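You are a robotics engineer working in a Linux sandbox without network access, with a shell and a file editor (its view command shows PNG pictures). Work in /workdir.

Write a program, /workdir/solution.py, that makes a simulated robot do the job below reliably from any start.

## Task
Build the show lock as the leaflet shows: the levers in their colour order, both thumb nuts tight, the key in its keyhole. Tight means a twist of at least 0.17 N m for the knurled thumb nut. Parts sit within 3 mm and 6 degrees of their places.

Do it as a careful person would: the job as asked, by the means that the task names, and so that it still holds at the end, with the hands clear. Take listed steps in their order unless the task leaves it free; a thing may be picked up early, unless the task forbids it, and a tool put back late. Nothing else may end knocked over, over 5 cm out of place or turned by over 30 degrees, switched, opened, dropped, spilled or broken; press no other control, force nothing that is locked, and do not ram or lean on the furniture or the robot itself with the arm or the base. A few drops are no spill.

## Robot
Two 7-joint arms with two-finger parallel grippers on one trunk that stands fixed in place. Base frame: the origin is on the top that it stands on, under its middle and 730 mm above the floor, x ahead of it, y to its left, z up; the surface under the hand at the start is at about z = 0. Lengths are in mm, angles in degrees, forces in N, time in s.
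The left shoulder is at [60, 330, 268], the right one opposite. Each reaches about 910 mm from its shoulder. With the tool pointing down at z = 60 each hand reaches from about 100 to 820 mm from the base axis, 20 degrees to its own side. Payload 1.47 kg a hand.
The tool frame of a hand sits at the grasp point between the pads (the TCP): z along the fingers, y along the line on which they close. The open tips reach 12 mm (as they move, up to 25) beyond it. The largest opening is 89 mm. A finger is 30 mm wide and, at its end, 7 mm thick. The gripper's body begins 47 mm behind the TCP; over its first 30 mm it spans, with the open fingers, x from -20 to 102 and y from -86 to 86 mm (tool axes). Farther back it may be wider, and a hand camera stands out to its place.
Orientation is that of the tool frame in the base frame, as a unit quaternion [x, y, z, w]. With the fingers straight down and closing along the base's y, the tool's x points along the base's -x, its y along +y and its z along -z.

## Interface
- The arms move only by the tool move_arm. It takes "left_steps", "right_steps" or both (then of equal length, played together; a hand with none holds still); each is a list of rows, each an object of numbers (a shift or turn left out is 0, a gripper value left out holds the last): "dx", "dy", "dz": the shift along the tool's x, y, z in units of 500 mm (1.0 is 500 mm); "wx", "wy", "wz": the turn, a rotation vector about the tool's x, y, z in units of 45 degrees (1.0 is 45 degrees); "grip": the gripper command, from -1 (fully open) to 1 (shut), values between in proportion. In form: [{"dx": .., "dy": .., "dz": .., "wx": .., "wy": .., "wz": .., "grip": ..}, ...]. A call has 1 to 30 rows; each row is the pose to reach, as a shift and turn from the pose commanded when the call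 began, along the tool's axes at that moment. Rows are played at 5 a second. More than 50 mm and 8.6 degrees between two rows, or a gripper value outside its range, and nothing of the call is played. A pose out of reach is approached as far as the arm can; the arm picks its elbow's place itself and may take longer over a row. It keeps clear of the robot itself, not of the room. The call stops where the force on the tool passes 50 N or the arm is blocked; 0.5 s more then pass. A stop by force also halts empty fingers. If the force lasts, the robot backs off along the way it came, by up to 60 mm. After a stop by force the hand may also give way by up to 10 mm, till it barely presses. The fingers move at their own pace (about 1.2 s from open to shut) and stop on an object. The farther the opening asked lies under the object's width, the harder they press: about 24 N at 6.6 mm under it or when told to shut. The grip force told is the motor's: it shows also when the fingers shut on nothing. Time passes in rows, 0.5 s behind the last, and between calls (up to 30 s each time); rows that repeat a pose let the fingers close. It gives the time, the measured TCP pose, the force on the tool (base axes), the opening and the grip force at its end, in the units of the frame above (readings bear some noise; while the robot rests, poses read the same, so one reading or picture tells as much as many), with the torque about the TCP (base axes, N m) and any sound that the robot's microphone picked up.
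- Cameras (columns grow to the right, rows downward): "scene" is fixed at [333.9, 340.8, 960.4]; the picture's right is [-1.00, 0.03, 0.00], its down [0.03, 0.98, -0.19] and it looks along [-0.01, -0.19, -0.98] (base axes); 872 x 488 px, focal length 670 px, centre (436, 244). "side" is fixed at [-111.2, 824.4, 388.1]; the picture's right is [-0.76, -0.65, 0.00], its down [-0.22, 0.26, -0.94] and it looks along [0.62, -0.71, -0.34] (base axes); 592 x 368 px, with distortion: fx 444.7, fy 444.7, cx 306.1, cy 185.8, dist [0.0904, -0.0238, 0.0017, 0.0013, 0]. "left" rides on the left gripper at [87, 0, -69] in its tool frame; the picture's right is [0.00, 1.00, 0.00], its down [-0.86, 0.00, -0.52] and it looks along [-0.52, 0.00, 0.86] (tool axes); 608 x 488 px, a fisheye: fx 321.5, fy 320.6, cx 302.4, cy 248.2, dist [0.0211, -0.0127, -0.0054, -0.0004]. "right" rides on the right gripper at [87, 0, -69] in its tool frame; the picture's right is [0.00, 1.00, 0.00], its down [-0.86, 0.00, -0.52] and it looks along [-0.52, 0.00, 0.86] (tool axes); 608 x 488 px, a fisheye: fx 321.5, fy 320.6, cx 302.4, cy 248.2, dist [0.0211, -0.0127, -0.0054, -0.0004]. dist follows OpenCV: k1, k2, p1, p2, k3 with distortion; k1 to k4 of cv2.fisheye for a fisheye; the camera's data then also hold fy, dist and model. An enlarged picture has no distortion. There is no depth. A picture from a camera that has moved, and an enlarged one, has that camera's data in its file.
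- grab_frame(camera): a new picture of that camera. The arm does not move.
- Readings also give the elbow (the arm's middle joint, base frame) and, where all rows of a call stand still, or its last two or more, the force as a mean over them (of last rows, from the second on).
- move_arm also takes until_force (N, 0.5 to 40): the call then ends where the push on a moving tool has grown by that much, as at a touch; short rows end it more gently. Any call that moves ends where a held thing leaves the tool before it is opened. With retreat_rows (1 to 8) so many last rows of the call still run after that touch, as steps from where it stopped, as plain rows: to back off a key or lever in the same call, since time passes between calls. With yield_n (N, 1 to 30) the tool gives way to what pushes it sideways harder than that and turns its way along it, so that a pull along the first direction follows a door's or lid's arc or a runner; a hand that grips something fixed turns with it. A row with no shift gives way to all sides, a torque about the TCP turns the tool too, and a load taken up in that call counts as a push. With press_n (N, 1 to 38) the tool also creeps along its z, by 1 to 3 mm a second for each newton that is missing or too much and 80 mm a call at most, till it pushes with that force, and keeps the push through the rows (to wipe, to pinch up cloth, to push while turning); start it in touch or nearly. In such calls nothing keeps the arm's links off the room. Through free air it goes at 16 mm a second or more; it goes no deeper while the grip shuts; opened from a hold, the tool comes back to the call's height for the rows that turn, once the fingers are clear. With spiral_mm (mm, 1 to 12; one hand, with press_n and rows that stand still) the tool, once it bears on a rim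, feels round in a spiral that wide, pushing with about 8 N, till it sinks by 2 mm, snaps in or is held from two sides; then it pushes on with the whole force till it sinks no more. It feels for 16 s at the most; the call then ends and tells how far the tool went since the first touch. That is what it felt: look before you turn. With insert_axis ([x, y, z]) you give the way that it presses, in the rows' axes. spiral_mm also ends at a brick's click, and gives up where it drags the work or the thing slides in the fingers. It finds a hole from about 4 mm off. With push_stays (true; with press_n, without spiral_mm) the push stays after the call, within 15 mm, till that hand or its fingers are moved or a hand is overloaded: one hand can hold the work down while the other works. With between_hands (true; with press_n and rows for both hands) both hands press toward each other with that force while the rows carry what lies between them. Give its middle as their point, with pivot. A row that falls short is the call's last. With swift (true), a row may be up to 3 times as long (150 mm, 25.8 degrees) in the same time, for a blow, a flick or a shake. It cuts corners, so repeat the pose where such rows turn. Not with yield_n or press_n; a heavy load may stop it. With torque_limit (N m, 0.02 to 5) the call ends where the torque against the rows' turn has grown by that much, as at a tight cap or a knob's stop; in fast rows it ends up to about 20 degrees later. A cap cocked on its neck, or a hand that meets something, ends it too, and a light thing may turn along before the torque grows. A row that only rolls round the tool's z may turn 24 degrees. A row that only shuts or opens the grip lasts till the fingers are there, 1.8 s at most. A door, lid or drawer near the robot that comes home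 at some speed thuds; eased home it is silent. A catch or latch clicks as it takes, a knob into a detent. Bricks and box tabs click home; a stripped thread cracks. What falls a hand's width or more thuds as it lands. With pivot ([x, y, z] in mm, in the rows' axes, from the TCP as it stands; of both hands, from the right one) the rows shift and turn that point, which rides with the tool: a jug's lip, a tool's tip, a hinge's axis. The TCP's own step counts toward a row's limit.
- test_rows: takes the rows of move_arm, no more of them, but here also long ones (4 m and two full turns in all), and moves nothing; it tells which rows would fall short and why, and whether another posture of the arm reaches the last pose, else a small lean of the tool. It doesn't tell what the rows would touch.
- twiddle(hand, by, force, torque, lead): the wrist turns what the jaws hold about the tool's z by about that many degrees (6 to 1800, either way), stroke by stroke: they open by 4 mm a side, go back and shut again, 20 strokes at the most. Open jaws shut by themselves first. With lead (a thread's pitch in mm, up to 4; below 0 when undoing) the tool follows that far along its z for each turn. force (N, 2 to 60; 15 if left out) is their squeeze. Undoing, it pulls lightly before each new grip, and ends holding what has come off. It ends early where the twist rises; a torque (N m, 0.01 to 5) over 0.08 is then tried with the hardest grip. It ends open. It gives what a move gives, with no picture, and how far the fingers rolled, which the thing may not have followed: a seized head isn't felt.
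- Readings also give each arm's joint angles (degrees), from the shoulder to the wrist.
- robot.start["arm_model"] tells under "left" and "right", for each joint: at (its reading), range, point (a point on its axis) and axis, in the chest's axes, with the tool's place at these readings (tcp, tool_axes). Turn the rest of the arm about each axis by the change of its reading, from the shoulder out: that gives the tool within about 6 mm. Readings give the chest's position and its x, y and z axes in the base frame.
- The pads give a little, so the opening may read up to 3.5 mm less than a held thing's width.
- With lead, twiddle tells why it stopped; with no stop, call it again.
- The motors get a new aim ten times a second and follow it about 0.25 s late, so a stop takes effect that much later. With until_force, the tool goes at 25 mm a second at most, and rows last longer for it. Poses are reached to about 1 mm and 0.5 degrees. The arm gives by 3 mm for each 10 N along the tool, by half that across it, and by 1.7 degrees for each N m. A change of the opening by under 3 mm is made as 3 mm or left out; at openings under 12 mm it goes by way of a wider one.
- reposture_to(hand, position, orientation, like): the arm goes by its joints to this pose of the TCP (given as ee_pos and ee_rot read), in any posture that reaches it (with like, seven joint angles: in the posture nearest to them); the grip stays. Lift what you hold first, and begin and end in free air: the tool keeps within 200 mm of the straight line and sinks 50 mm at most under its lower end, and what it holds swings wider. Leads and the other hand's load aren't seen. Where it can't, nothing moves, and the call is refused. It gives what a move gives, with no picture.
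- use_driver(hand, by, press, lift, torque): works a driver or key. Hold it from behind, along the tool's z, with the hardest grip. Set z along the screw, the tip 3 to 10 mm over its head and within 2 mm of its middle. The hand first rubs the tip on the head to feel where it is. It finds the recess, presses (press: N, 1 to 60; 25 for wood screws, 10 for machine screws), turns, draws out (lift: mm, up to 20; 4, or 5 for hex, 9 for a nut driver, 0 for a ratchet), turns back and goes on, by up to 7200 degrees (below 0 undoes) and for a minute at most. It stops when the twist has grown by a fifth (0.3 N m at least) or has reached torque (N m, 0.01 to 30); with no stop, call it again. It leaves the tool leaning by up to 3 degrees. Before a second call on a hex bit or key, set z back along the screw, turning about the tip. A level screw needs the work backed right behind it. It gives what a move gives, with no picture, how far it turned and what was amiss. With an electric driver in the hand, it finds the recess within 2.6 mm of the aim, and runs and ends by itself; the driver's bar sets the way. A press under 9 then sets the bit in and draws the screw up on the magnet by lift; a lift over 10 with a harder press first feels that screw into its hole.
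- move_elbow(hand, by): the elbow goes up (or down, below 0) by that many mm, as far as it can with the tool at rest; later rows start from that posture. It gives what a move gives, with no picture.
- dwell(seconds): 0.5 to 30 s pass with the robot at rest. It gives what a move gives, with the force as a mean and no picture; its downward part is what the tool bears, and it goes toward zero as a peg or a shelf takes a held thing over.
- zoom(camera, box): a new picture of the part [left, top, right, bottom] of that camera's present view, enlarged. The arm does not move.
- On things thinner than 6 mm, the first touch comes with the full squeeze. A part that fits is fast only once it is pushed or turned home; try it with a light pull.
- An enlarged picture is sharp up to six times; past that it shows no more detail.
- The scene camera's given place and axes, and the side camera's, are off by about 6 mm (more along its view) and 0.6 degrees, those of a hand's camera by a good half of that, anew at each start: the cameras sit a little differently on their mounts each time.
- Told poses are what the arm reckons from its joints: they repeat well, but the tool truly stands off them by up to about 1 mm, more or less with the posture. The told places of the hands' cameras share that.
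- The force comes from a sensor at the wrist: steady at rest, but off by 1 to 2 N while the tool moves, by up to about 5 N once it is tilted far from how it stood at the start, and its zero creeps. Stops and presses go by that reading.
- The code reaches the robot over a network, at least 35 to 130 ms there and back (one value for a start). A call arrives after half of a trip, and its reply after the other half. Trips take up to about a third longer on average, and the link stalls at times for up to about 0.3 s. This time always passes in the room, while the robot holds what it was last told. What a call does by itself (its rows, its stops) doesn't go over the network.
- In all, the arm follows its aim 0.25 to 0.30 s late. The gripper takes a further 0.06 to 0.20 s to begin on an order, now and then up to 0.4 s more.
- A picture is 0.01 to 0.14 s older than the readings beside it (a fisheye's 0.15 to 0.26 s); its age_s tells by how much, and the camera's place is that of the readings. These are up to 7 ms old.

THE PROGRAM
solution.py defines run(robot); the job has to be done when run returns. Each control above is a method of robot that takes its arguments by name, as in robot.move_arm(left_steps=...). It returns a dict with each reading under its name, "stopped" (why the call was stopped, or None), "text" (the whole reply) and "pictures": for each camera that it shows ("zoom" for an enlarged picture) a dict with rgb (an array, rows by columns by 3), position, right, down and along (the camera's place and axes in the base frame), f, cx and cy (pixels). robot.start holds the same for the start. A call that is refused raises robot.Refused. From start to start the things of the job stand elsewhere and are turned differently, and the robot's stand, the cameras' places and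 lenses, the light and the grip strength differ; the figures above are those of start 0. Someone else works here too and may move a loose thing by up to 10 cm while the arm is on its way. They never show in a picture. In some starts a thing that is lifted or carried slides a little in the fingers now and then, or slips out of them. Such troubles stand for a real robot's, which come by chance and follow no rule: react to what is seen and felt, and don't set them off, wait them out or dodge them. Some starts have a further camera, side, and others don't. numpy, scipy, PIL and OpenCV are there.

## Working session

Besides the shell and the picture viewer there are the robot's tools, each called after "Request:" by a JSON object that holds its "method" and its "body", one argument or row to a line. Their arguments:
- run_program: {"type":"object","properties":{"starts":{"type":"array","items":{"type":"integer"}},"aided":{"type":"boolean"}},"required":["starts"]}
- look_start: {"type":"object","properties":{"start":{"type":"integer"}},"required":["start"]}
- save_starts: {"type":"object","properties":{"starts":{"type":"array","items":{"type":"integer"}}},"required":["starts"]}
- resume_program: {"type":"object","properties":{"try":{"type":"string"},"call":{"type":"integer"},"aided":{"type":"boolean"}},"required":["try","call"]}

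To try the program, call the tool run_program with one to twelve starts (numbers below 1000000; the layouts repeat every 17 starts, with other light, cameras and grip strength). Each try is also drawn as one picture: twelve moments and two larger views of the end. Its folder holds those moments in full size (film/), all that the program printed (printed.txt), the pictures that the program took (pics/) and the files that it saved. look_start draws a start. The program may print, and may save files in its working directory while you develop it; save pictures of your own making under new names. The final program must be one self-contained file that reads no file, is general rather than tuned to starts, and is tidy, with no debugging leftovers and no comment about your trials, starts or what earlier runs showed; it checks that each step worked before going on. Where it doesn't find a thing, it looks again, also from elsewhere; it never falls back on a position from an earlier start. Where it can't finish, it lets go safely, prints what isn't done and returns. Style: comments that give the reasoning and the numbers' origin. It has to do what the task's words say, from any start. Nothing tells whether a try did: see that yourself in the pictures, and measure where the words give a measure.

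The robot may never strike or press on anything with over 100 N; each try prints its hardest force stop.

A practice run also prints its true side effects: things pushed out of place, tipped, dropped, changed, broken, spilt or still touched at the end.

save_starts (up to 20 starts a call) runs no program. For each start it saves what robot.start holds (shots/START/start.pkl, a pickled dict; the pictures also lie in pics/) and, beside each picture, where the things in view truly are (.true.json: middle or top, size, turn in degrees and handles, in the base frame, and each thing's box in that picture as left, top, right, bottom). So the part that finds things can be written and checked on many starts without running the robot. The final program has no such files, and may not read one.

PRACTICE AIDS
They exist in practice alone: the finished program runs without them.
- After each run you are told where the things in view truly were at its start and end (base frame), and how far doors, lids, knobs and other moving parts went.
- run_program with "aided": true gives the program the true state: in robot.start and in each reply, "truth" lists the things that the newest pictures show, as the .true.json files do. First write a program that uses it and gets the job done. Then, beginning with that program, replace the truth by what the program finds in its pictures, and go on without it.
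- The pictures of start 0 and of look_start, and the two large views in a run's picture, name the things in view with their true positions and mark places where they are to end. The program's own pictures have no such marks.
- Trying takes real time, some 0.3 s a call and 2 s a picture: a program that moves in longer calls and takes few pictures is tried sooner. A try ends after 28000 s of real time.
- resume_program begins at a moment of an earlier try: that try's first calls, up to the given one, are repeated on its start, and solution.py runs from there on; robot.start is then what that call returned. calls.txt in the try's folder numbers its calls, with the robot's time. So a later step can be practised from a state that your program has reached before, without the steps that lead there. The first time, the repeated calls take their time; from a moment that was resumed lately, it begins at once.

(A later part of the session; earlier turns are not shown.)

```bash
cd /workdir && cat src/40_arm.py; cat dev/debug.py; grep -h "twiddle" runs/029*/log.txt | cut -c1-260 | sort | awk '{print}' | head -40
```

```text
# ---------------------------------------------------------------------------------------
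# An arm with its gripper and camera
# ---------------------------------------------------------------------------------------

OPEN = 88.7
TALLEST = 84.0      # the key in its block
CARRY = 165.0       # TCP height at which any held part passes over it
ELBOW_ROOM = 240.0  # from this distance to its shoulder on, a hand can take any twist
SWUNG = [-150, 44, 121, 113, -37, 94, 33]  # joints of the left arm with its elbow behind it


def tip_reach(gap):
    """How far the finger tips reach beyond the TCP (felt on the table at these openings)."""
    return np.interp(gap, [0, 13, 22, 31, 40, 53, 67, OPEN],
                     [24.8, 25.5, 25.4, 25.0, 24.4, 22.8, 19.8, 12.0])


def finger_shape(gap):
    """Both fingers in the tool's frame: a plate, and a narrower backing that ends short of it.

    They are drawn 0.7 mm too thick, because edges that sink into the soft pads mislead.
    """
    tip, y = tip_reach(gap), gap / 2
    return Shape(*(Prism(rect(-half, half, *sorted((side * near, side * far))), tip - 60, end, (), "")
                   for side in (1, -1)
                   for half, near, far, end in ((15.5, y - 0.7, y + 7.5, tip + 0.5),
                                                (8.5, y + 7, y + 14, tip - 6))))


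@cache
def pad_points(gap):
    """Points just inside both fingers' plates, in the tool's frame."""
    return np.array([(x, side * (gap / 2 + out), tip_reach(gap) - up) for x, side, out, up
                     in product(np.arange(-15, 16, 2.5), (1, -1), (0.8, 5), np.arange(0, 40, 2.5))])


@cache
def hand_points(gap):
    """Points on the hand's outside, in the tool's frame, for keeping it clear of things."""
    tip, y = tip_reach(gap), gap / 2
    half = [(x, y + out, tip) for x in range(-15, 16, 3) for out in (0, 3.5, 7)]
    half += [(x, y + out, tip - up) for x in (-15, 15) for out in (0, 7) for up in range(4, 40, 5)]
    half += [(x, y + out, tip - 7) for x in range(-8, 9, 4) for out in (10, 13)]
    half += [(x, y + 14, tip - 40) for x in (-14, 14)]
    half += [(0, y + 30, tip - 55), (0, y + 47, tip - 66)]
    half += [(x, b, z) for b in (0, 25, 48) for x, z in ((-20, -47), (24, -47))]
    half += [(x, b, z) for b in (0, 22) for x, z in ((-56, -76), (-56, -116), (68, -72),
                                                     (87, -57), (105, -66), (105, -100))]
    half += [(r * np.cos(a), r * np.sin(a), z) for a in np.linspace(0, np.pi, 5)
             for r, z in ((45, -130), (45, -190), (55, -250), (55, -310))]
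    return np.vstack([half, np.multiply(half, [1, -1, 1])])


def eased(length, stride):
    """Shares of a way, row by row: speeding up and slowing down, no row longer than stride."""
    n = int(1.5 * length / stride) + 2
    u = np.arange(1, n + 1) / n
    return u * u * (3 - 2 * u)


class Arm:
    def __init__(self, robot, side, readings, table):
        self.robot, self.side, self.readings, self.table = robot, side, readings, table
        self.sign = 1 if side == "left" else -1
        # The right forearm passes over other people's things, so it must not come down low.
        self.most_tilt = 71 if side == "left" else 46
        self.shoulder = np.add(robot.start["arm_model"][side]["point"][0],
                               robot.start["chest position"])
        self.lens = robot.start["pictures"][side]
        self.mount = inv(self.pose) @ View(self.lens).told
        self.fix, self.calibrated, self.stuck = np.eye(4), False, False
        self.short = []  # poses that tested as in reach, but were not

    # --- readings

    def call(self, name, **arguments):
        try:
            reply = getattr(self.robot, name)(**arguments)
        except self.robot.Refused as refusal:
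            raise Trouble(f"{name} was refused: {refusal}") from refusal
        self.readings.update({k: v for k, v in reply.items() if k.startswith(("left_", "right_"))})
        return reply

    @property
    def pose(self):
        T = np.eye(4)
        T[:3, :3] = Rotation.from_quat(self.readings[self.side + "_ee_rot"]).as_matrix()
        T[:3, 3] = self.readings[self.side + "_ee_pos"]
        return T

    @property
    def gap(self):
        return self.readings[self.side + "_finger_gap"]

    @property
    def joints(self):
        return self.readings[self.side + "_joint angles"]

    # --- plain moves

    def rows(self, poses, start):
        rows, last = [], np.zeros(3)
        for T in poses:
            v = between(start, T)
            other_way = v[3:] * (1 - 360 / (np.linalg.norm(v[3:]) + 1e-9))
            last = min(v[3:], other_way, key=lambda w: np.linalg.norm(w - last))
            rows.append(dict(zip(("dx", "dy", "dz", "wx", "wy", "wz"),
                                 np.r_[v[:3] / 500, last / 45].tolist())))
        return {self.side + "_steps": rows}

    def play(self, poses, within=6.0, **options):
        """Runs through the poses; returns why it was stopped, if it was."""
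        for batch in (poses[i:i + 30] for i in range(0, len(poses), 30)):
            stopped = self.call("move_arm", **self.rows(batch, self.pose), **options)["stopped"]
            if stopped and "left the tool" in stopped:
                raise Trouble("the part has slipped out of the fingers")
            if stopped:
                return stopped
            if np.abs(between(self.pose, batch[-1])).max() > within:
                self.stuck = True
                self.short.append(batch[-1])
                raise Trouble(f"the {self.side} arm has fallen short of its goal")
        return None

    def line(self, target, stride=30.0, start=None):
        start = self.pose if start is None else start
        v = between(start, target)
        length = max(np.linalg.norm(v[:3]), np.linalg.norm(v[3:]) * stride / 6)
        return [start @ step(v * s) for s in eased(length, stride)]

    def run(self, poses, within=6.0):
        if stopped := self.play(poses, within):
            raise Trouble(f"the {self.side} arm was stopped: {stopped}")

    def move(self, target, stride=30.0, within=6.0):
        self.run(self.line(target, stride) + [target] * 2, within)

    def settle(self, target):
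        """The motors' aim comes in steps of 1 mm and 0.46 degrees; this finds the nearest."""
        if np.abs(between(self.pose, target)).max() > 2:
            self.move(target, 12, within=2.5)
        # More than two steps would only wind the aim up against whatever holds the arm back.
        given = 0
        while given < 2:
            shift, turn = (target - self.pose)[:3, 3], between(self.pose, target)[3:]
            shift *= np.abs(shift) > 0.55
            turn *= np.abs(turn) > 0.33
            if not shift.any() and not turn.any():
                return
            self.run([pose(*shift) @ self.pose @ step(np.r_[0, 0, 0, turn])] * 3)
            given += np.abs([shift, turn]).max()

    def feel(self, target, force=4.0, stride=2.0):
        """Goes straight to the target but stops at a touch; returns the way that is left."""
        start = self.pose
        v = between(start, target)
        n = int(np.linalg.norm(v[:3]) / stride) + 1
        # Under a lighter touch than that, the arm gives by 0.3 mm for each newton.
        self.play([start @ step(v * k / n) for k in range(1, n + 1)] + [target],
                  within=3.5 + 0.3 * force, until_force=force)
        return between(self.pose, target)[:3] @ v[:3] / (np.linalg.norm(v[:3]) + 1e-9)

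    def set_gap(self, gap):
        grip = float(np.clip(1 - 2 * gap / OPEN, -1, 1))
        self.call("move_arm", **{self.side + "_steps": [{"grip": grip}] * 2})

    # --- longer ways

    def polar(self, T):
        """Bearing and distance from the shoulder, height, the wrist's twist, and its lean."""
        dx, dy = T[:2, 3] - self.shoulder[:2]
        bearing, yaw = np.degrees(np.arctan2(dy, dx)), yaw_of(T) + 180
        lean = between(downward(*T[:3, 3], yaw), T)[3:]
        return np.r_[bearing, np.hypot(dx, dy), T[2, 3], wrap(yaw - bearing - 180), lean]

    def from_polar(self, p):
        a = np.radians(p[0])
        x, y = self.shoulder[:2] + p[1] * np.array([np.cos(a), np.sin(a)])
        return downward(x, y, p[2], p[3] + p[0] + 180) @ step(np.r_[0, 0, 0, p[4:]])

    def way(self, goal):
        """Up, round the shoulder and down. The wrist never twists through its end stop."""
        a, b = self.polar(self.pose), self.polar(goal)
        joint = self.sign * self.joints[6]
        a[3] = joint + wrap(a[3] - joint)
        high = [np.maximum(p, np.r_[-999, ELBOW_ROOM, CARRY, [-999] * 4]) for p in (a, b)]
        # Farther to the side than this stand the camera's post and the other arm.
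        ahead = [np.r_[np.clip(p[0], -68, 68), p[1:]] for p in high]
        corners = [a, high[0], *ahead, high[1], b]
        poses = []
        for p, q in zip(corners, corners[1:]):
            d = q - p
            turn = np.linalg.norm(np.r_[d[0] + d[3], d[4:]]) + np.linalg.norm(d[4:]) / 2
            length = max(np.linalg.norm([np.radians(d[0]) * max(p[1], q[1]), d[1], d[2]]), 5 * turn)
            if length > 0.5:
                poses += [self.from_polar(p + d * s) for s in eased(length, 38)]
        return poses + [goal]

    def reaches(self, goal, *then):
        poses = self.way(goal)
        if any(self.table.in_leaflet(apply(T, hand_points(0))) for T in poses
               if np.abs(between(self.pose, T)).max() > 20):
            return False
        keep = np.unique(np.linspace(0, len(poses) - 1, 30 - len(then)).round().astype(int))
        try:
            reply = self.call("test_rows", **self.rows([poses[i] for i in keep] + list(then), self.pose))
        except Trouble:
            return False
        return "every row is in reach" in reply["text"]

    def travel(self, goal):
        self.run(self.way(goal) + [goal])

    def retire(self, bearing, swung=False):
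        """Goes out into free air and sorts the joints there; the left shoulder may swing round."""
        twist = 0 if swung else np.clip(self.polar(self.pose)[3], -90, 90)
        T = self.from_polar([bearing, 400, 330, twist, 0, 0, 0])
        if self.reaches(T):
            self.travel(T)
        like = SWUNG if swung else [-self.sign * float(bearing), -20, 0, 120, 0, 75, self.sign * twist]
        self.call("reposture_to", hand=self.side, position=T[:3, 3].tolist(), like=like,
                  orientation=Rotation.from_matrix(T[:3, :3]).as_quat().tolist())
        self.stuck = False

    def unwind(self):
        """Long ways can wind the shoulder's joints against each other, toward their stops."""
        if self.stuck or abs(self.joints[2]) > 40:
            self.retire(np.clip(self.polar(self.pose)[0], -40, 55))

    def strain(self, T):
        """A rough measure of how awkward a pose is; infinite if it is not worth testing."""
        wrist = apply(T, [0, 0, -300])[:2]
        feet = self.shoulder[:2] * [[1, 1], [1, -1]]
        own, other = np.linalg.norm(wrist - feet, axis=1)
        # The robot keeps its hands 66 to 80 mm from the axes of its feet.
        spare = np.linalg.norm(apply(T, hand_points(30))[:, None, :2] - feet, axis=2).min() - 66
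        # If the tool points far outward, the wrist flips over and the elbow drops.
        tilt, outward = 180 - lean_of(T), 90 - angle(T[:3, 2], (T[:3, 3] - self.shoulder) * [1, 1, 0])
        if (not 165 < own < 735 or other < 110 or spare < 0 or tilt > self.most_tilt
                or outward > (40 if tilt < 46 else 15)):
            return np.inf
        twist = abs(self.polar(T)[3])
        short = sum(np.linalg.norm((T - U)[:2, 3]) < 25 and np.abs(between(T, U)[3:]).max() < 25
                    for U in self.short)
        return (max(0, ELBOW_ROOM - own) / 10 + max(0, own - 650) / 12 + max(0, 190 - other) / 15
                + max(0, 24 - spare) + max(0, twist - 140) / 10 + twist / 300 + 14 * short)

    # --- seeing

    def aim(self, point, distance, twist, tilt, apart_from=None):
        """Takes the camera to where it looks straight at the point; False if it cannot.

        If another eye is given, the two have to look from directions 20 degrees apart.
        """
        T = downward(0, 0, 0, self.polar(pose(*point))[0] + 180 + twist, tilt)
        camera = T @ self.mount
        sight = camera[:3, 2]
        if apart_from is not None and angle(-sight, apart_from - point) < 20:
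            return False
        fingers = apply(T, hand_points(0))[:, 2].min() - camera[2, 3]
        distance = max(distance, (TALLEST + 8 - point[2] - fingers) / -sight[2])
        T = pose(*(point - distance * sight - camera[:3, 3])) @ T
        if not self.reaches(T):
            return False
        self.travel(T)
        self.rest()
        return True

    def rest(self):
        """A picture is up to 0.26 s older than its pose, so the arm has to stand still first."""
        self.call("dwell", seconds=0.5)

    def view(self, picture):
        return View(picture, self.fix, [(finger_shape(self.gap), self.pose)])

    def look(self):
        return self.view(self.call("grab_frame", camera=self.side)["pictures"][self.side])

    def look_closely(self, points, margin):
        """An enlarged picture that just holds the points, with a margin (mm) round them."""
        lens = View(self.lens)
        lens.pose = self.pose @ self.mount @ self.fix
        height, width = lens.image.shape[:2]
        uv = np.clip(lens.project(points), 0, [width, height])
        margin *= self.lens["f"] / np.linalg.norm(points.mean(0) - lens.eye)
        half = np.clip(np.ptp(uv, axis=0).max() / 2 + margin, width / 12, height / 2)
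        middle = np.clip((uv.min(0) + uv.max(0)) / 2, half, [width - half, height - half])
        box = np.r_[middle - half, middle + half].tolist()
        return self.view(self.call("zoom", camera=self.side, box=box)["pictures"]["zoom"])




# ======================= DEBUG (never in the final file) =======================
import pickle, time, traceback, sys, zlib, base64
from PIL import Image
_T0=time.time(); _N=[0]; _LOG=open('log.txt','w'); _NOW=[0.0]
def log(*a):
    print(f'[{_NOW[0]:.0f}s c{_N[0]}]',*a,file=_LOG,flush=True)
_NAMES={v:k for k,v in list(globals().items()) if isinstance(v,Shape)}
def _name(s): return _NAMES.get(s) or [n+'w' for k,n in _NAMES.items() if vars(k).get('whole') is s][0]
def _p(T): return f'({T[0,3]:.1f},{T[1,3]:.1f},{T[2,3]:.1f} y{yaw_of(T):.1f} l{lean_of(T):.1f})' if T is not None else 'None'
def _overlay(v,shape,T,others,tag):
    im=v.picture['rgb'].copy(); m=v.shows(shape,T,others)
    for u in v.project(apply(T,shape.points[m])):
        if 1<u[0]<im.shape[1]-1 and 0<u[1]<im.shape[0]: im[int(u[1]),int(u[0])-1:int(u[0])+1]=(255,0,255)
    cv2.putText(im,tag,(4,16),0,.55,(255,255,0),1); Image.fromarray(im).save(f'o{_N[0]:04d}_{tag.split()[0]}.jpg',quality=88)
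_depth=[0]
_fit,_best_fit,_recognise,_recognise_fallen=fit,best_fit,recognise,recognise_fallen
def _report(shape,f,views,others):
    view=views[-1]
< truncated 2 characters >  if _depth[0]==0:
        log('  fit',_name(shape),f'{f.score:.2f}',_p(f.pose)); _overlay(view,shape,f.pose,others,f'{_name(shape)} {f.score:.2f}')
def fit(shape,T,view,freedom,reach=2.5,others=(),*a,**k):
    f=_fit(shape,T,view,freedom,reach,others,*a,**k); _report(shape,f,view,others); return f
def best_fit(shape,starts,view,freedom,reach=2.5,others=(),*a,**k):
    _depth[0]+=1; f=_best_fit(shape,starts,view,freedom,reach,others,*a,**k); _depth[0]-=1; _report(shape,f,view,others); return f
def recognise(part,view,spot,*a):
    _depth[0]+=1; f=_recognise(part,view,spot,*a); _depth[0]-=1
    log('  recognise',part.name,np.round(spot),f'{f.score:.2f}',_p(f.pose))
    return f
def recognise_fallen(part,view,spot,known,level):
    _depth[0]+=1; f=_recognise_fallen(part,view,spot,known,level); _depth[0]-=1
    log('fallen?',part.name,np.round(spot),level,f'{f.score:.2f}',_p(f.pose)); _overlay(view,part.shape.whole,f.pose,(),f'fallen{int(level)} {f.score:.2f}')
    return f
class _Robot:
    def __init__(s,r): s.r=r; s.start=r.start; s.Refused=r.Refused
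    def __getattr__(s,name):
        def call(**k):
            try: rep=getattr(s.r,name)(**k)
            except s.r.Refused as e: log('  REFUSED',name,e); raise
            _N[0]+=1; _NOW[0]=rep.get('time_s',_NOW[0])
            if name=='test_rows':
                if 'every row is in reach' not in rep['text']: log('  test:',rep['text'][:110].replace('\n',' '))
            elif name not in('grab_frame','zoom','dwell','move_arm') or rep.get('stopped') or 'heard' in rep['text'] or 'sound' in rep['text']:
                side='left' if 'left_steps' in k or k.get('hand')=='left' else 'right'
                extra=[l for l in rep['text'].split('\n') if not l.startswith(('left_','right_','time_s','chest','left joints','right joints'))]
                extra=' '.join(extra).replace("the force on the tool changed by as much as was asked; the commanded pose now lies on the row's","TOUCH")
                log('  ',name,{a:b for a,b in k.items() if 'steps' not in a},'|',extra[:330],rep.get(side+'_ee_pos'),'F',rep.get(side+'_wrist_force'),'M',rep.get(side+'_torque'),'gap',rep.get(side+'_finger_gap'))
            return rep
        return call
def _wrap(cls,name,show):
    f=getattr(cls,name)
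    def g(self,*a,**k):
        try: r=f(self,*a,**k)
        except Trouble as e:
            if not getattr(e,'logged',0): e.logged=1; log(name,'TROUBLE',e)
            raise
        t=show(self,a,r)
        if t: log(name,t)
        return r
    setattr(cls,name,g)
_wrap(Bench,'calibrate',lambda s,a,r:f'{a[0].side} fix {np.round(between(np.eye(4),a[0].fix),2)} case {_p(s.case.pose)}')
_wrap(Bench,'look_at_held',lambda s,a,r:f'{a[1].name} change {np.round(between(r.pose,a[2].pose),2)} gap {a[0].gap}')
_wrap(Planner,'plan_drag',lambda s,a,r:f'=== {a[0].name} {_p(a[0].pose)} to {_p(a[1])} '+('NONE' if r is None else f'{r.arm.side} cost {r.cost:.1f} {_p(a[0].pose@r.grip.pose)}'))
_wrap(Planner,'plan_slide',lambda s,a,r:'NONE' if r[0] is None else f'=== {r[0].arm.side} {_p(s.case.pose@r[0].grip.pose)} {np.round(r[1])}')
_wrap(Builder,'slide_case',lambda s,a,r:_p(s.case.pose))
_wrap(Arm,'play',lambda s,a,r:'')
_wrap(Builder,'comb',lambda s,a,r:'done')
_wrap(Planner,'plan',lambda s,a,r:f'=== {a[0].name} {_p(a[0].pose)} NONE' if r is None else f'=== {a[0].name} {_p(a[0].pose)} {r.arm.side} cost {r.cost:.1f} gap {r.gap} pick {np.round(r.arm.polar(a[0].pose@r.grip.pose))} '+(f'RELAY w{r.grip.width}' if r.target is None else f'place {np.round(r.arm.polar(s.case.pose@r.target@r.grip.pose)[:4])}'))
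_wrap(Planner,'free_place',lambda s,a,r:_p(r[0])+_p(r[1]))
_wrap(Builder,'inspect',lambda s,a,r:f'>>> {a[0].name} '+('None' if r is None else f'{np.round(misplacement(a[0],r),1)} {np.round(between(a[0].seat,r),1)}'))
_wrap(Builder,'install',lambda s,a,r:None)
_wrap(Bench,'find',lambda s,a,r:f'{a[0].name} {_p(a[0].pose)}')
_wrap(Bench,'confirm',lambda s,a,r:f'{a[0].name} {r} {_p(a[0].pose)}')
_wrap(Bench,'find_case',lambda s,a,r:_p(s.case.pose))
_wrap(Builder,'recover',lambda s,a,r:'done')
_wrap(Arm,'feel',lambda s,a,r:f'left {r:.2f} off {np.round(between(s.pose,a[0]),2)} F {s.readings[s.side+"_wrist_force"]}')
_wrap(Arm,'travel',lambda s,a,r:f'{s.side} {np.round(s.polar(s.pose)[:4])} J {np.round(s.joints)} elbow {np.round(s.readings[s.side+"_elbow"])}')
_wrap(Arm,'settle',lambda s,a,r:f'{np.round(between(s.pose,a[0]),2)}')
def _all(s): return [s.case,s.block,*s.parts]
def _state(s):
    arms={a.side:{k:v for k,v in vars(a).items() if k not in('robot','readings','table')} for a in (s.left,s.right)}
    arms={a:{**d,'lens':{**d['lens'],'rgb':np.zeros_like(d['lens']['rgb'])}} for a,d in arms.items()}
    return dict(arms=arms,readings={k:v for k,v in s.left.readings.items() if k.startswith(('left_','right_'))},
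        parts=[(p.pose,p.seated,p.last_seen) for p in _all(s)],ribs={_all(s).index(p):T for p,T in s.ribs.items()},
        map={k:v for k,v in vars(s.map).items() if k not in('grid','apart','leaflet')},active=s.active.side,done=[s.parts.index(p) for p in s.done],failed=[p.failed for p in s.parts])
def restore(robot,st):
    class R: start=None
    b=Builder.__new__(Builder); rd=st['readings']; init=Arm.__init__
    def fake(a,r,side,readings,table): a.table=table; a.short=[]; a.stuck=False; a.most_tilt=71 if side=="left" else 46; vars(a).update(st['arms'][side]); a.robot=robot; a.readings=rd
    Arm.__init__=fake; R.start={'arm_model':{'left':{'point':[[60,330,0]]},'right':{'point':[[60,-330,0]]}}}; b.__init__(R); Arm.__init__=init
    b.active=getattr(b,st['active'])
    for p,(T,sd,ls) in zip(_all(b),st['parts']): p.pose,p.seated,p.last_seen=T,sd,ls
    b.ribs={_all(b)[i]:T for i,T in st['ribs'].items()}; vars(b.map).update({k:(v if v.shape==b.map.free.shape else v.repeat(2,0).repeat(2,1)) for k,v in st['map'].items() if k!='feet'})
    b.map.raise_leaflet()
    b.done=[b.parts[i] for i in st.get('done',[i for i,p in enumerate(b.parts) if p.seated])]
    return b
_install=Builder.install
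def _inst(s,part):
    open(f'state_{_N[0]}_{part.name.split()[0]}.pkl','wb').write(zlib.compress(pickle.dumps(_state(s)))); return _install(s,part)
Builder.install=_inst
def resume(robot,blob,call):
    _N[0]=call; b=restore(robot,pickle.loads(zlib.decompress(base64.b64decode(blob)))); b.left.rest()
    return b
def _say(*a):
    log('PRINT',*a); __import__('builtins').print(f'[{_NOW[0]:.0f}s c{_N[0]}]',*a)
print=lambda *a,**k: __import__('builtins').print(*a,**k) if k else _say(*a)
_run=run
def run(robot):
    np.set_printoptions(suppress=True,linewidth=200)
    try: _run(_Robot(robot))
    except Exception: log(traceback.format_exc()); print(traceback.format_exc()[-300:])
    print('real',round(time.time()-_T0),'s, cpu',round(time.process_time()))
[1000s c591]    twiddle {'hand': 'right', 'by': 1800, 'torque': 0.2, 'lead': 1.0} | fingers rolled: 900.0 strokes: 6 [252.3, 187.7, 82.6] F [-0.2, 0.9, -0.3] M [-0.09, -0.03, 0.0] gap 35.3
[1009s c598]    twiddle {'hand': 'left', 'by': 1800, 'torque': 0.2, 'lead': 1.0} | fingers rolled: 900.0 strokes: 6 [288.8, 209.7, 78.6] F [0.7, -0.1, -0.3] M [0.02, 0.1, -0.01] gap 35.3
[1014s c581]    twiddle {'hand': 'left', 'by': 1800, 'torque': 0.2, 'lead': 1.0} | fingers rolled: 900.0 strokes: 6 [317.4, 241.0, 81.5] F [0.3, 0.4, 0.0] M [-0.04, 0.03, 0.02] gap 35.1
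[1030s c622]    twiddle {'hand': 'right', 'by': 1800, 'torque': 0.2, 'lead': 1.0} | fingers rolled: 1060.0 strokes: 7 [250.3, 69.4, 82.3] F [-0.5, -0.1, -0.5] M [0.03, -0.09, 0.01] gap 35.1
[1033s c592]    twiddle {'hand': 'right', 'by': 1800, 'torque': 0.2, 'lead': 1.0} | fingers rolled: 206.0 strokes: 4 stopped: the twist at the wrist rose to the torque asked for [252.3, 187.2, 81.3] F [-0.5, 0.9, -0.4] M [-0.08, -0.06, 0.01] gap 35.0
[1035s c577]    twiddle {'hand': 'right', 'by': 1800, 'torque': 0.2, 'lead': 1.0} | fingers rolled: 900.0 strokes: 6 [243.7, 180.5, 81.8] F [0.6, -0.5, -0.4] M [0.08, 0.08, -0.01] gap 36.4
[1040s c582]    twiddle {'hand': 'left', 'by': 1800, 'torque': 0.2, 'lead': 1.0} | fingers rolled: 152.0 strokes: 3 stopped: the twist at the wrist rose to the torque asked for [317.5, 241.5, 81.3] F [0.6, 0.0, -0.2] M [0.01, 0.07, 0.02] gap 35.1
[1041s c599]    twiddle {'hand': 'left', 'by': 1800, 'torque': 0.2, 'lead': 1.0} | fingers rolled: 173.0 strokes: 4 stopped: the twist at the wrist rose to the torque asked for [288.9, 209.7, 77.4] F [0.6, -0.1, -0.2] M [0.02, 0.07, -0.02] gap 35.3
[1042s c593]    twiddle {'hand': 'right', 'by': 150, 'torque': 0.4, 'lead': 1.0} | fingers rolled: 150.0 strokes: 2 [252.6, 186.9, 80.4] F [-0.6, 1.2, -0.1] M [-0.11, -0.09, 0.0] gap 36.1
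[1050s c600]    twiddle {'hand': 'left', 'by': 150, 'torque': 0.4, 'lead': 1.0} | fingers rolled: 150.0 strokes: 2 [291.0, 209.2, 77.1] F [0.4, 0.0, -0.4] M [0.01, 0.05, -0.01] gap 35.3
[1057s c583]    twiddle {'hand': 'left', 'by': 150, 'torque': 0.4, 'lead': 1.0} | fingers rolled: 150.0 strokes: 2 [317.0, 241.5, 79.9] F [0.7, -0.2, -0.1] M [0.05, 0.09, 0.01] gap 35.1
[1067s c580]    twiddle {'hand': 'right', 'by': 1800, 'torque': 0.2, 'lead': 1.0} | fingers rolled: 1060.0 strokes: 7 [283.2, 61.0, 84.0] F [0.2, 0.2, 0.2] M [0.0, 0.0, -0.01] gap 35.2
[1068s c578]    twiddle {'hand': 'right', 'by': 1800, 'torque': 0.2, 'lead': 1.0} | fingers rolled: 173.0 strokes: 4 stopped: the twist at the wrist rose to the torque asked for [244.1, 180.8, 81.0] F [0.8, -0.4, -0.4] M [0.06, 0.1, -0.02] gap 35.1
[1068s c590]    twiddle {'hand': 'left', 'by': 1800, 'torque': 0.2, 'lead': 1.0} | fingers rolled: 1060.0 strokes: 7 [336.5, 179.8, 84.2] F [0.5, -0.3, 0.9] M [0.06, 0.12, 0.0] gap 35.2
[1068s c651]    twiddle {'hand': 'left', 'by': 1800, 'torque': 0.2, 'lead': 1.0} | fingers rolled: 1100.0 strokes: 7 [232.4, 83.2, 84.9] F [0.1, -0.2, -0.5] M [0.03, 0.0, 0.01] gap 35.3
[1070s c631]    twiddle {'hand': 'left', 'by': 1800, 'torque': 0.2, 'lead': 1.0} | fingers rolled: 1100.0 strokes: 7 [291.2, 150.8, 82.0] F [0.1, 0.2, 0.1] M [-0.04, 0.02, 0.02] gap 35.9
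[1078s c579]    twiddle {'hand': 'right', 'by': 150, 'torque': 0.4, 'lead': 1.0} | fingers rolled: 150.0 strokes: 2 [244.0, 180.6, 80.6] F [0.0, -0.3, -0.5] M [0.05, -0.02, -0.01] gap 35.6
[1090s c623]    twiddle {'hand': 'right', 'by': 1800, 'torque': 0.2, 'lead': 1.0} | fingers rolled: 900.0 strokes: 6 [250.3, 69.8, 79.5] F [-0.4, -0.4, -0.2] M [0.07, -0.07, 0.0] gap 35.1
[1112s c607]    twiddle {'hand': 'right', 'by': 1800, 'torque': 0.2, 'lead': 1.0} | fingers rolled: 1040.0 strokes: 7 [333.0, 110.7, 85.4] F [0.2, -0.1, -0.1] M [0.02, 0.03, -0.02] gap 35.3
[1119s c616]    twiddle {'hand': 'left', 'by': 1800, 'torque': 0.2, 'lead': 1.0} | stops so far: 1, the hardest at 50 N stopped: the force on the tool passed its limit at 50 N (the readings are from after the stop); the commanded pose is now the measured one f
[1124s c624]    twiddle {'hand': 'right', 'by': 1800, 'torque': 0.2, 'lead': 1.0} | fingers rolled: 235.0 strokes: 4 stopped: the twist at the wrist rose to the torque asked for [250.3, 70.1, 79.0] F [-0.4, -0.3, -0.3] M [0.05, -0.07, 0.0] gap 35.5
[1127s c581]    twiddle {'hand': 'right', 'by': 1800, 'torque': 0.2, 'lead': 1.0} | fingers rolled: 900.0 strokes: 6 [283.2, 61.5, 80.7] F [0.1, -0.1, 0.4] M [0.05, -0.02, 0.0] gap 35.2
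[1128s c591]    twiddle {'hand': 'left', 'by': 1800, 'torque': 0.2, 'lead': 1.0} | fingers rolled: 900.0 strokes: 6 [336.2, 180.4, 82.6] F [0.3, -0.4, 1.0] M [0.08, 0.08, -0.01] gap 35.2
[1130s c632]    twiddle {'hand': 'left', 'by': 1800, 'torque': 0.2, 'lead': 1.0} | fingers rolled: 900.0 strokes: 6 [290.2, 150.6, 78.7] F [0.2, 0.1, 0.1] M [-0.03, 0.03, 0.02] gap 35.1
[1130s c652]    twiddle {'hand': 'left', 'by': 1800, 'torque': 0.2, 'lead': 1.0} | fingers rolled: 900.0 strokes: 6 [232.6, 83.3, 82.1] F [-0.1, -0.2, -0.6] M [0.01, -0.03, 0.01] gap 35.3
[1133s c625]    twiddle {'hand': 'right', 'by': 150, 'torque': 0.4, 'lead': 1.0} | fingers rolled: 150.0 strokes: 2 [250.4, 70.2, 78.8] F [-0.6, -0.1, -0.3] M [0.03, -0.1, 0.01] gap 35.5
[1155s c632]    twiddle {'hand': 'left', 'by': 1800, 'torque': 0.2, 'lead': 1.0} | fingers rolled: 1060.0 strokes: 7 [335.1, 106.6, 84.2] F [0.8, 0.0, -0.4] M [0.0, 0.1, -0.01] gap 36.4
[1156s c653]    twiddle {'hand': 'left', 'by': 1800, 'torque': 0.2, 'lead': 1.0} | fingers rolled: 147.0 strokes: 3 stopped: the twist at the wrist rose to the torque asked for [232.6, 83.2, 80.8] F [0.3, 0.0, -0.6] M [-0.02, 0.02, 0.01] gap 35.3
[1159s c630]    twiddle {'hand': 'left', 'by': 1800, 'torque': 0.2, 'lead': 1.0} | fingers rolled: 1040.0 strokes: 7 [304.0, 87.6, 82.8] F [-1.0, 0.0, 0.4] M [-0.01, -0.16, -0.02] gap 36.1
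[1161s c582]    twiddle {'hand': 'right', 'by': 1800, 'torque': 0.2, 'lead': 1.0} | fingers rolled: 207.0 strokes: 4 stopped: the twist at the wrist rose to the torque asked for [282.9, 61.6, 80.5] F [0.2, 0.0, 0.3] M [0.04, 0.0, -0.01] gap 34.8
[1162s c633]    twiddle {'hand': 'left', 'by': 1800, 'torque': 0.2, 'lead': 1.0} | fingers rolled: 182.0 strokes: 4 stopped: the twist at the wrist rose to the torque asked for [291.1, 150.2, 77.9] F [0.2, 0.2, 0.4] M [-0.03, 0.03, 0.01] gap 35.1
[1171s c583]    twiddle {'hand': 'right', 'by': 150, 'torque': 0.4, 'lead': 1.0} | fingers rolled: 150.0 strokes: 2 [283.3, 61.3, 79.9] F [0.0, 0.1, 0.5] M [0.02, -0.03, -0.01] gap 36.0
[1172s c608]    twiddle {'hand': 'right', 'by': 1800, 'torque': 0.2, 'lead': 1.0} | fingers rolled: 910.0 strokes: 6 [332.5, 111.1, 82.9] F [-0.1, 0.0, -0.2] M [0.01, -0.01, -0.02] gap 35.3
[1173s c592]    twiddle {'hand': 'left', 'by': 1800, 'torque': 0.2, 'lead': 1.0} | fingers rolled: 286.0 strokes: 6 stopped: the twist at the wrist rose to the torque asked for [335.9, 180.5, 82.1] F [0.3, 0.0, 1.1] M [0.01, 0.1, 0.01] gap 35.2
[1173s c634]    twiddle {'hand': 'left', 'by': 150, 'torque': 0.4, 'lead': 1.0} | fingers rolled: 150.0 strokes: 2 [292.6, 150.1, 77.9] F [0.2, 0.4, 0.3] M [-0.06, 0.03, 0.02] gap 34.7
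[1173s c654]    twiddle {'hand': 'left', 'by': 150, 'torque': 0.4, 'lead': 1.0} | fingers rolled: 150.0 strokes: 2 [231.9, 83.7, 81.0] F [0.0, -0.2, -0.4] M [0.01, -0.01, 0.01] gap 34.6
[1182s c593]    twiddle {'hand': 'left', 'by': 150, 'torque': 0.4, 'lead': 1.0} | fingers rolled: 150.0 strokes: 2 [336.3, 180.7, 81.8] F [0.1, -0.2, 0.9] M [0.05, 0.06, 0.0] gap 35.5
[1199s c627]    twiddle {'hand': 'left', 'by': 1800, 'torque': 0.2, 'lead': 1.0} | stops so far: 1, the hardest at 50 N fingers rolled: 1060.0 strokes: 7 [367.6, 140.8, 81.0] F [0.2, 0.0, 0.0] M [0.02, 0.0, 0.01] gap 34.8
[1205s c619]    twiddle {'hand': 'left', 'by': 1800, 'torque': 0.2, 'lead': 1.0} | fingers rolled: 1050.0 strokes: 7 [295.7, 80.1, 83.3] F [-0.2, 0.4, 0.1] M [-0.09, -0.02, 0.0] gap 36.0
[1208s c609]    twiddle {'hand': 'right', 'by': 1800, 'torque': 0.2, 'lead': 1.0} | fingers rolled: 232.0 strokes: 4 stopped: the twist at the wrist rose to the torque asked for [332.9, 111.3, 82.6] F [0.2, -0.1, -0.1] M [0.01, 0.03, -0.01] gap 35.3
```

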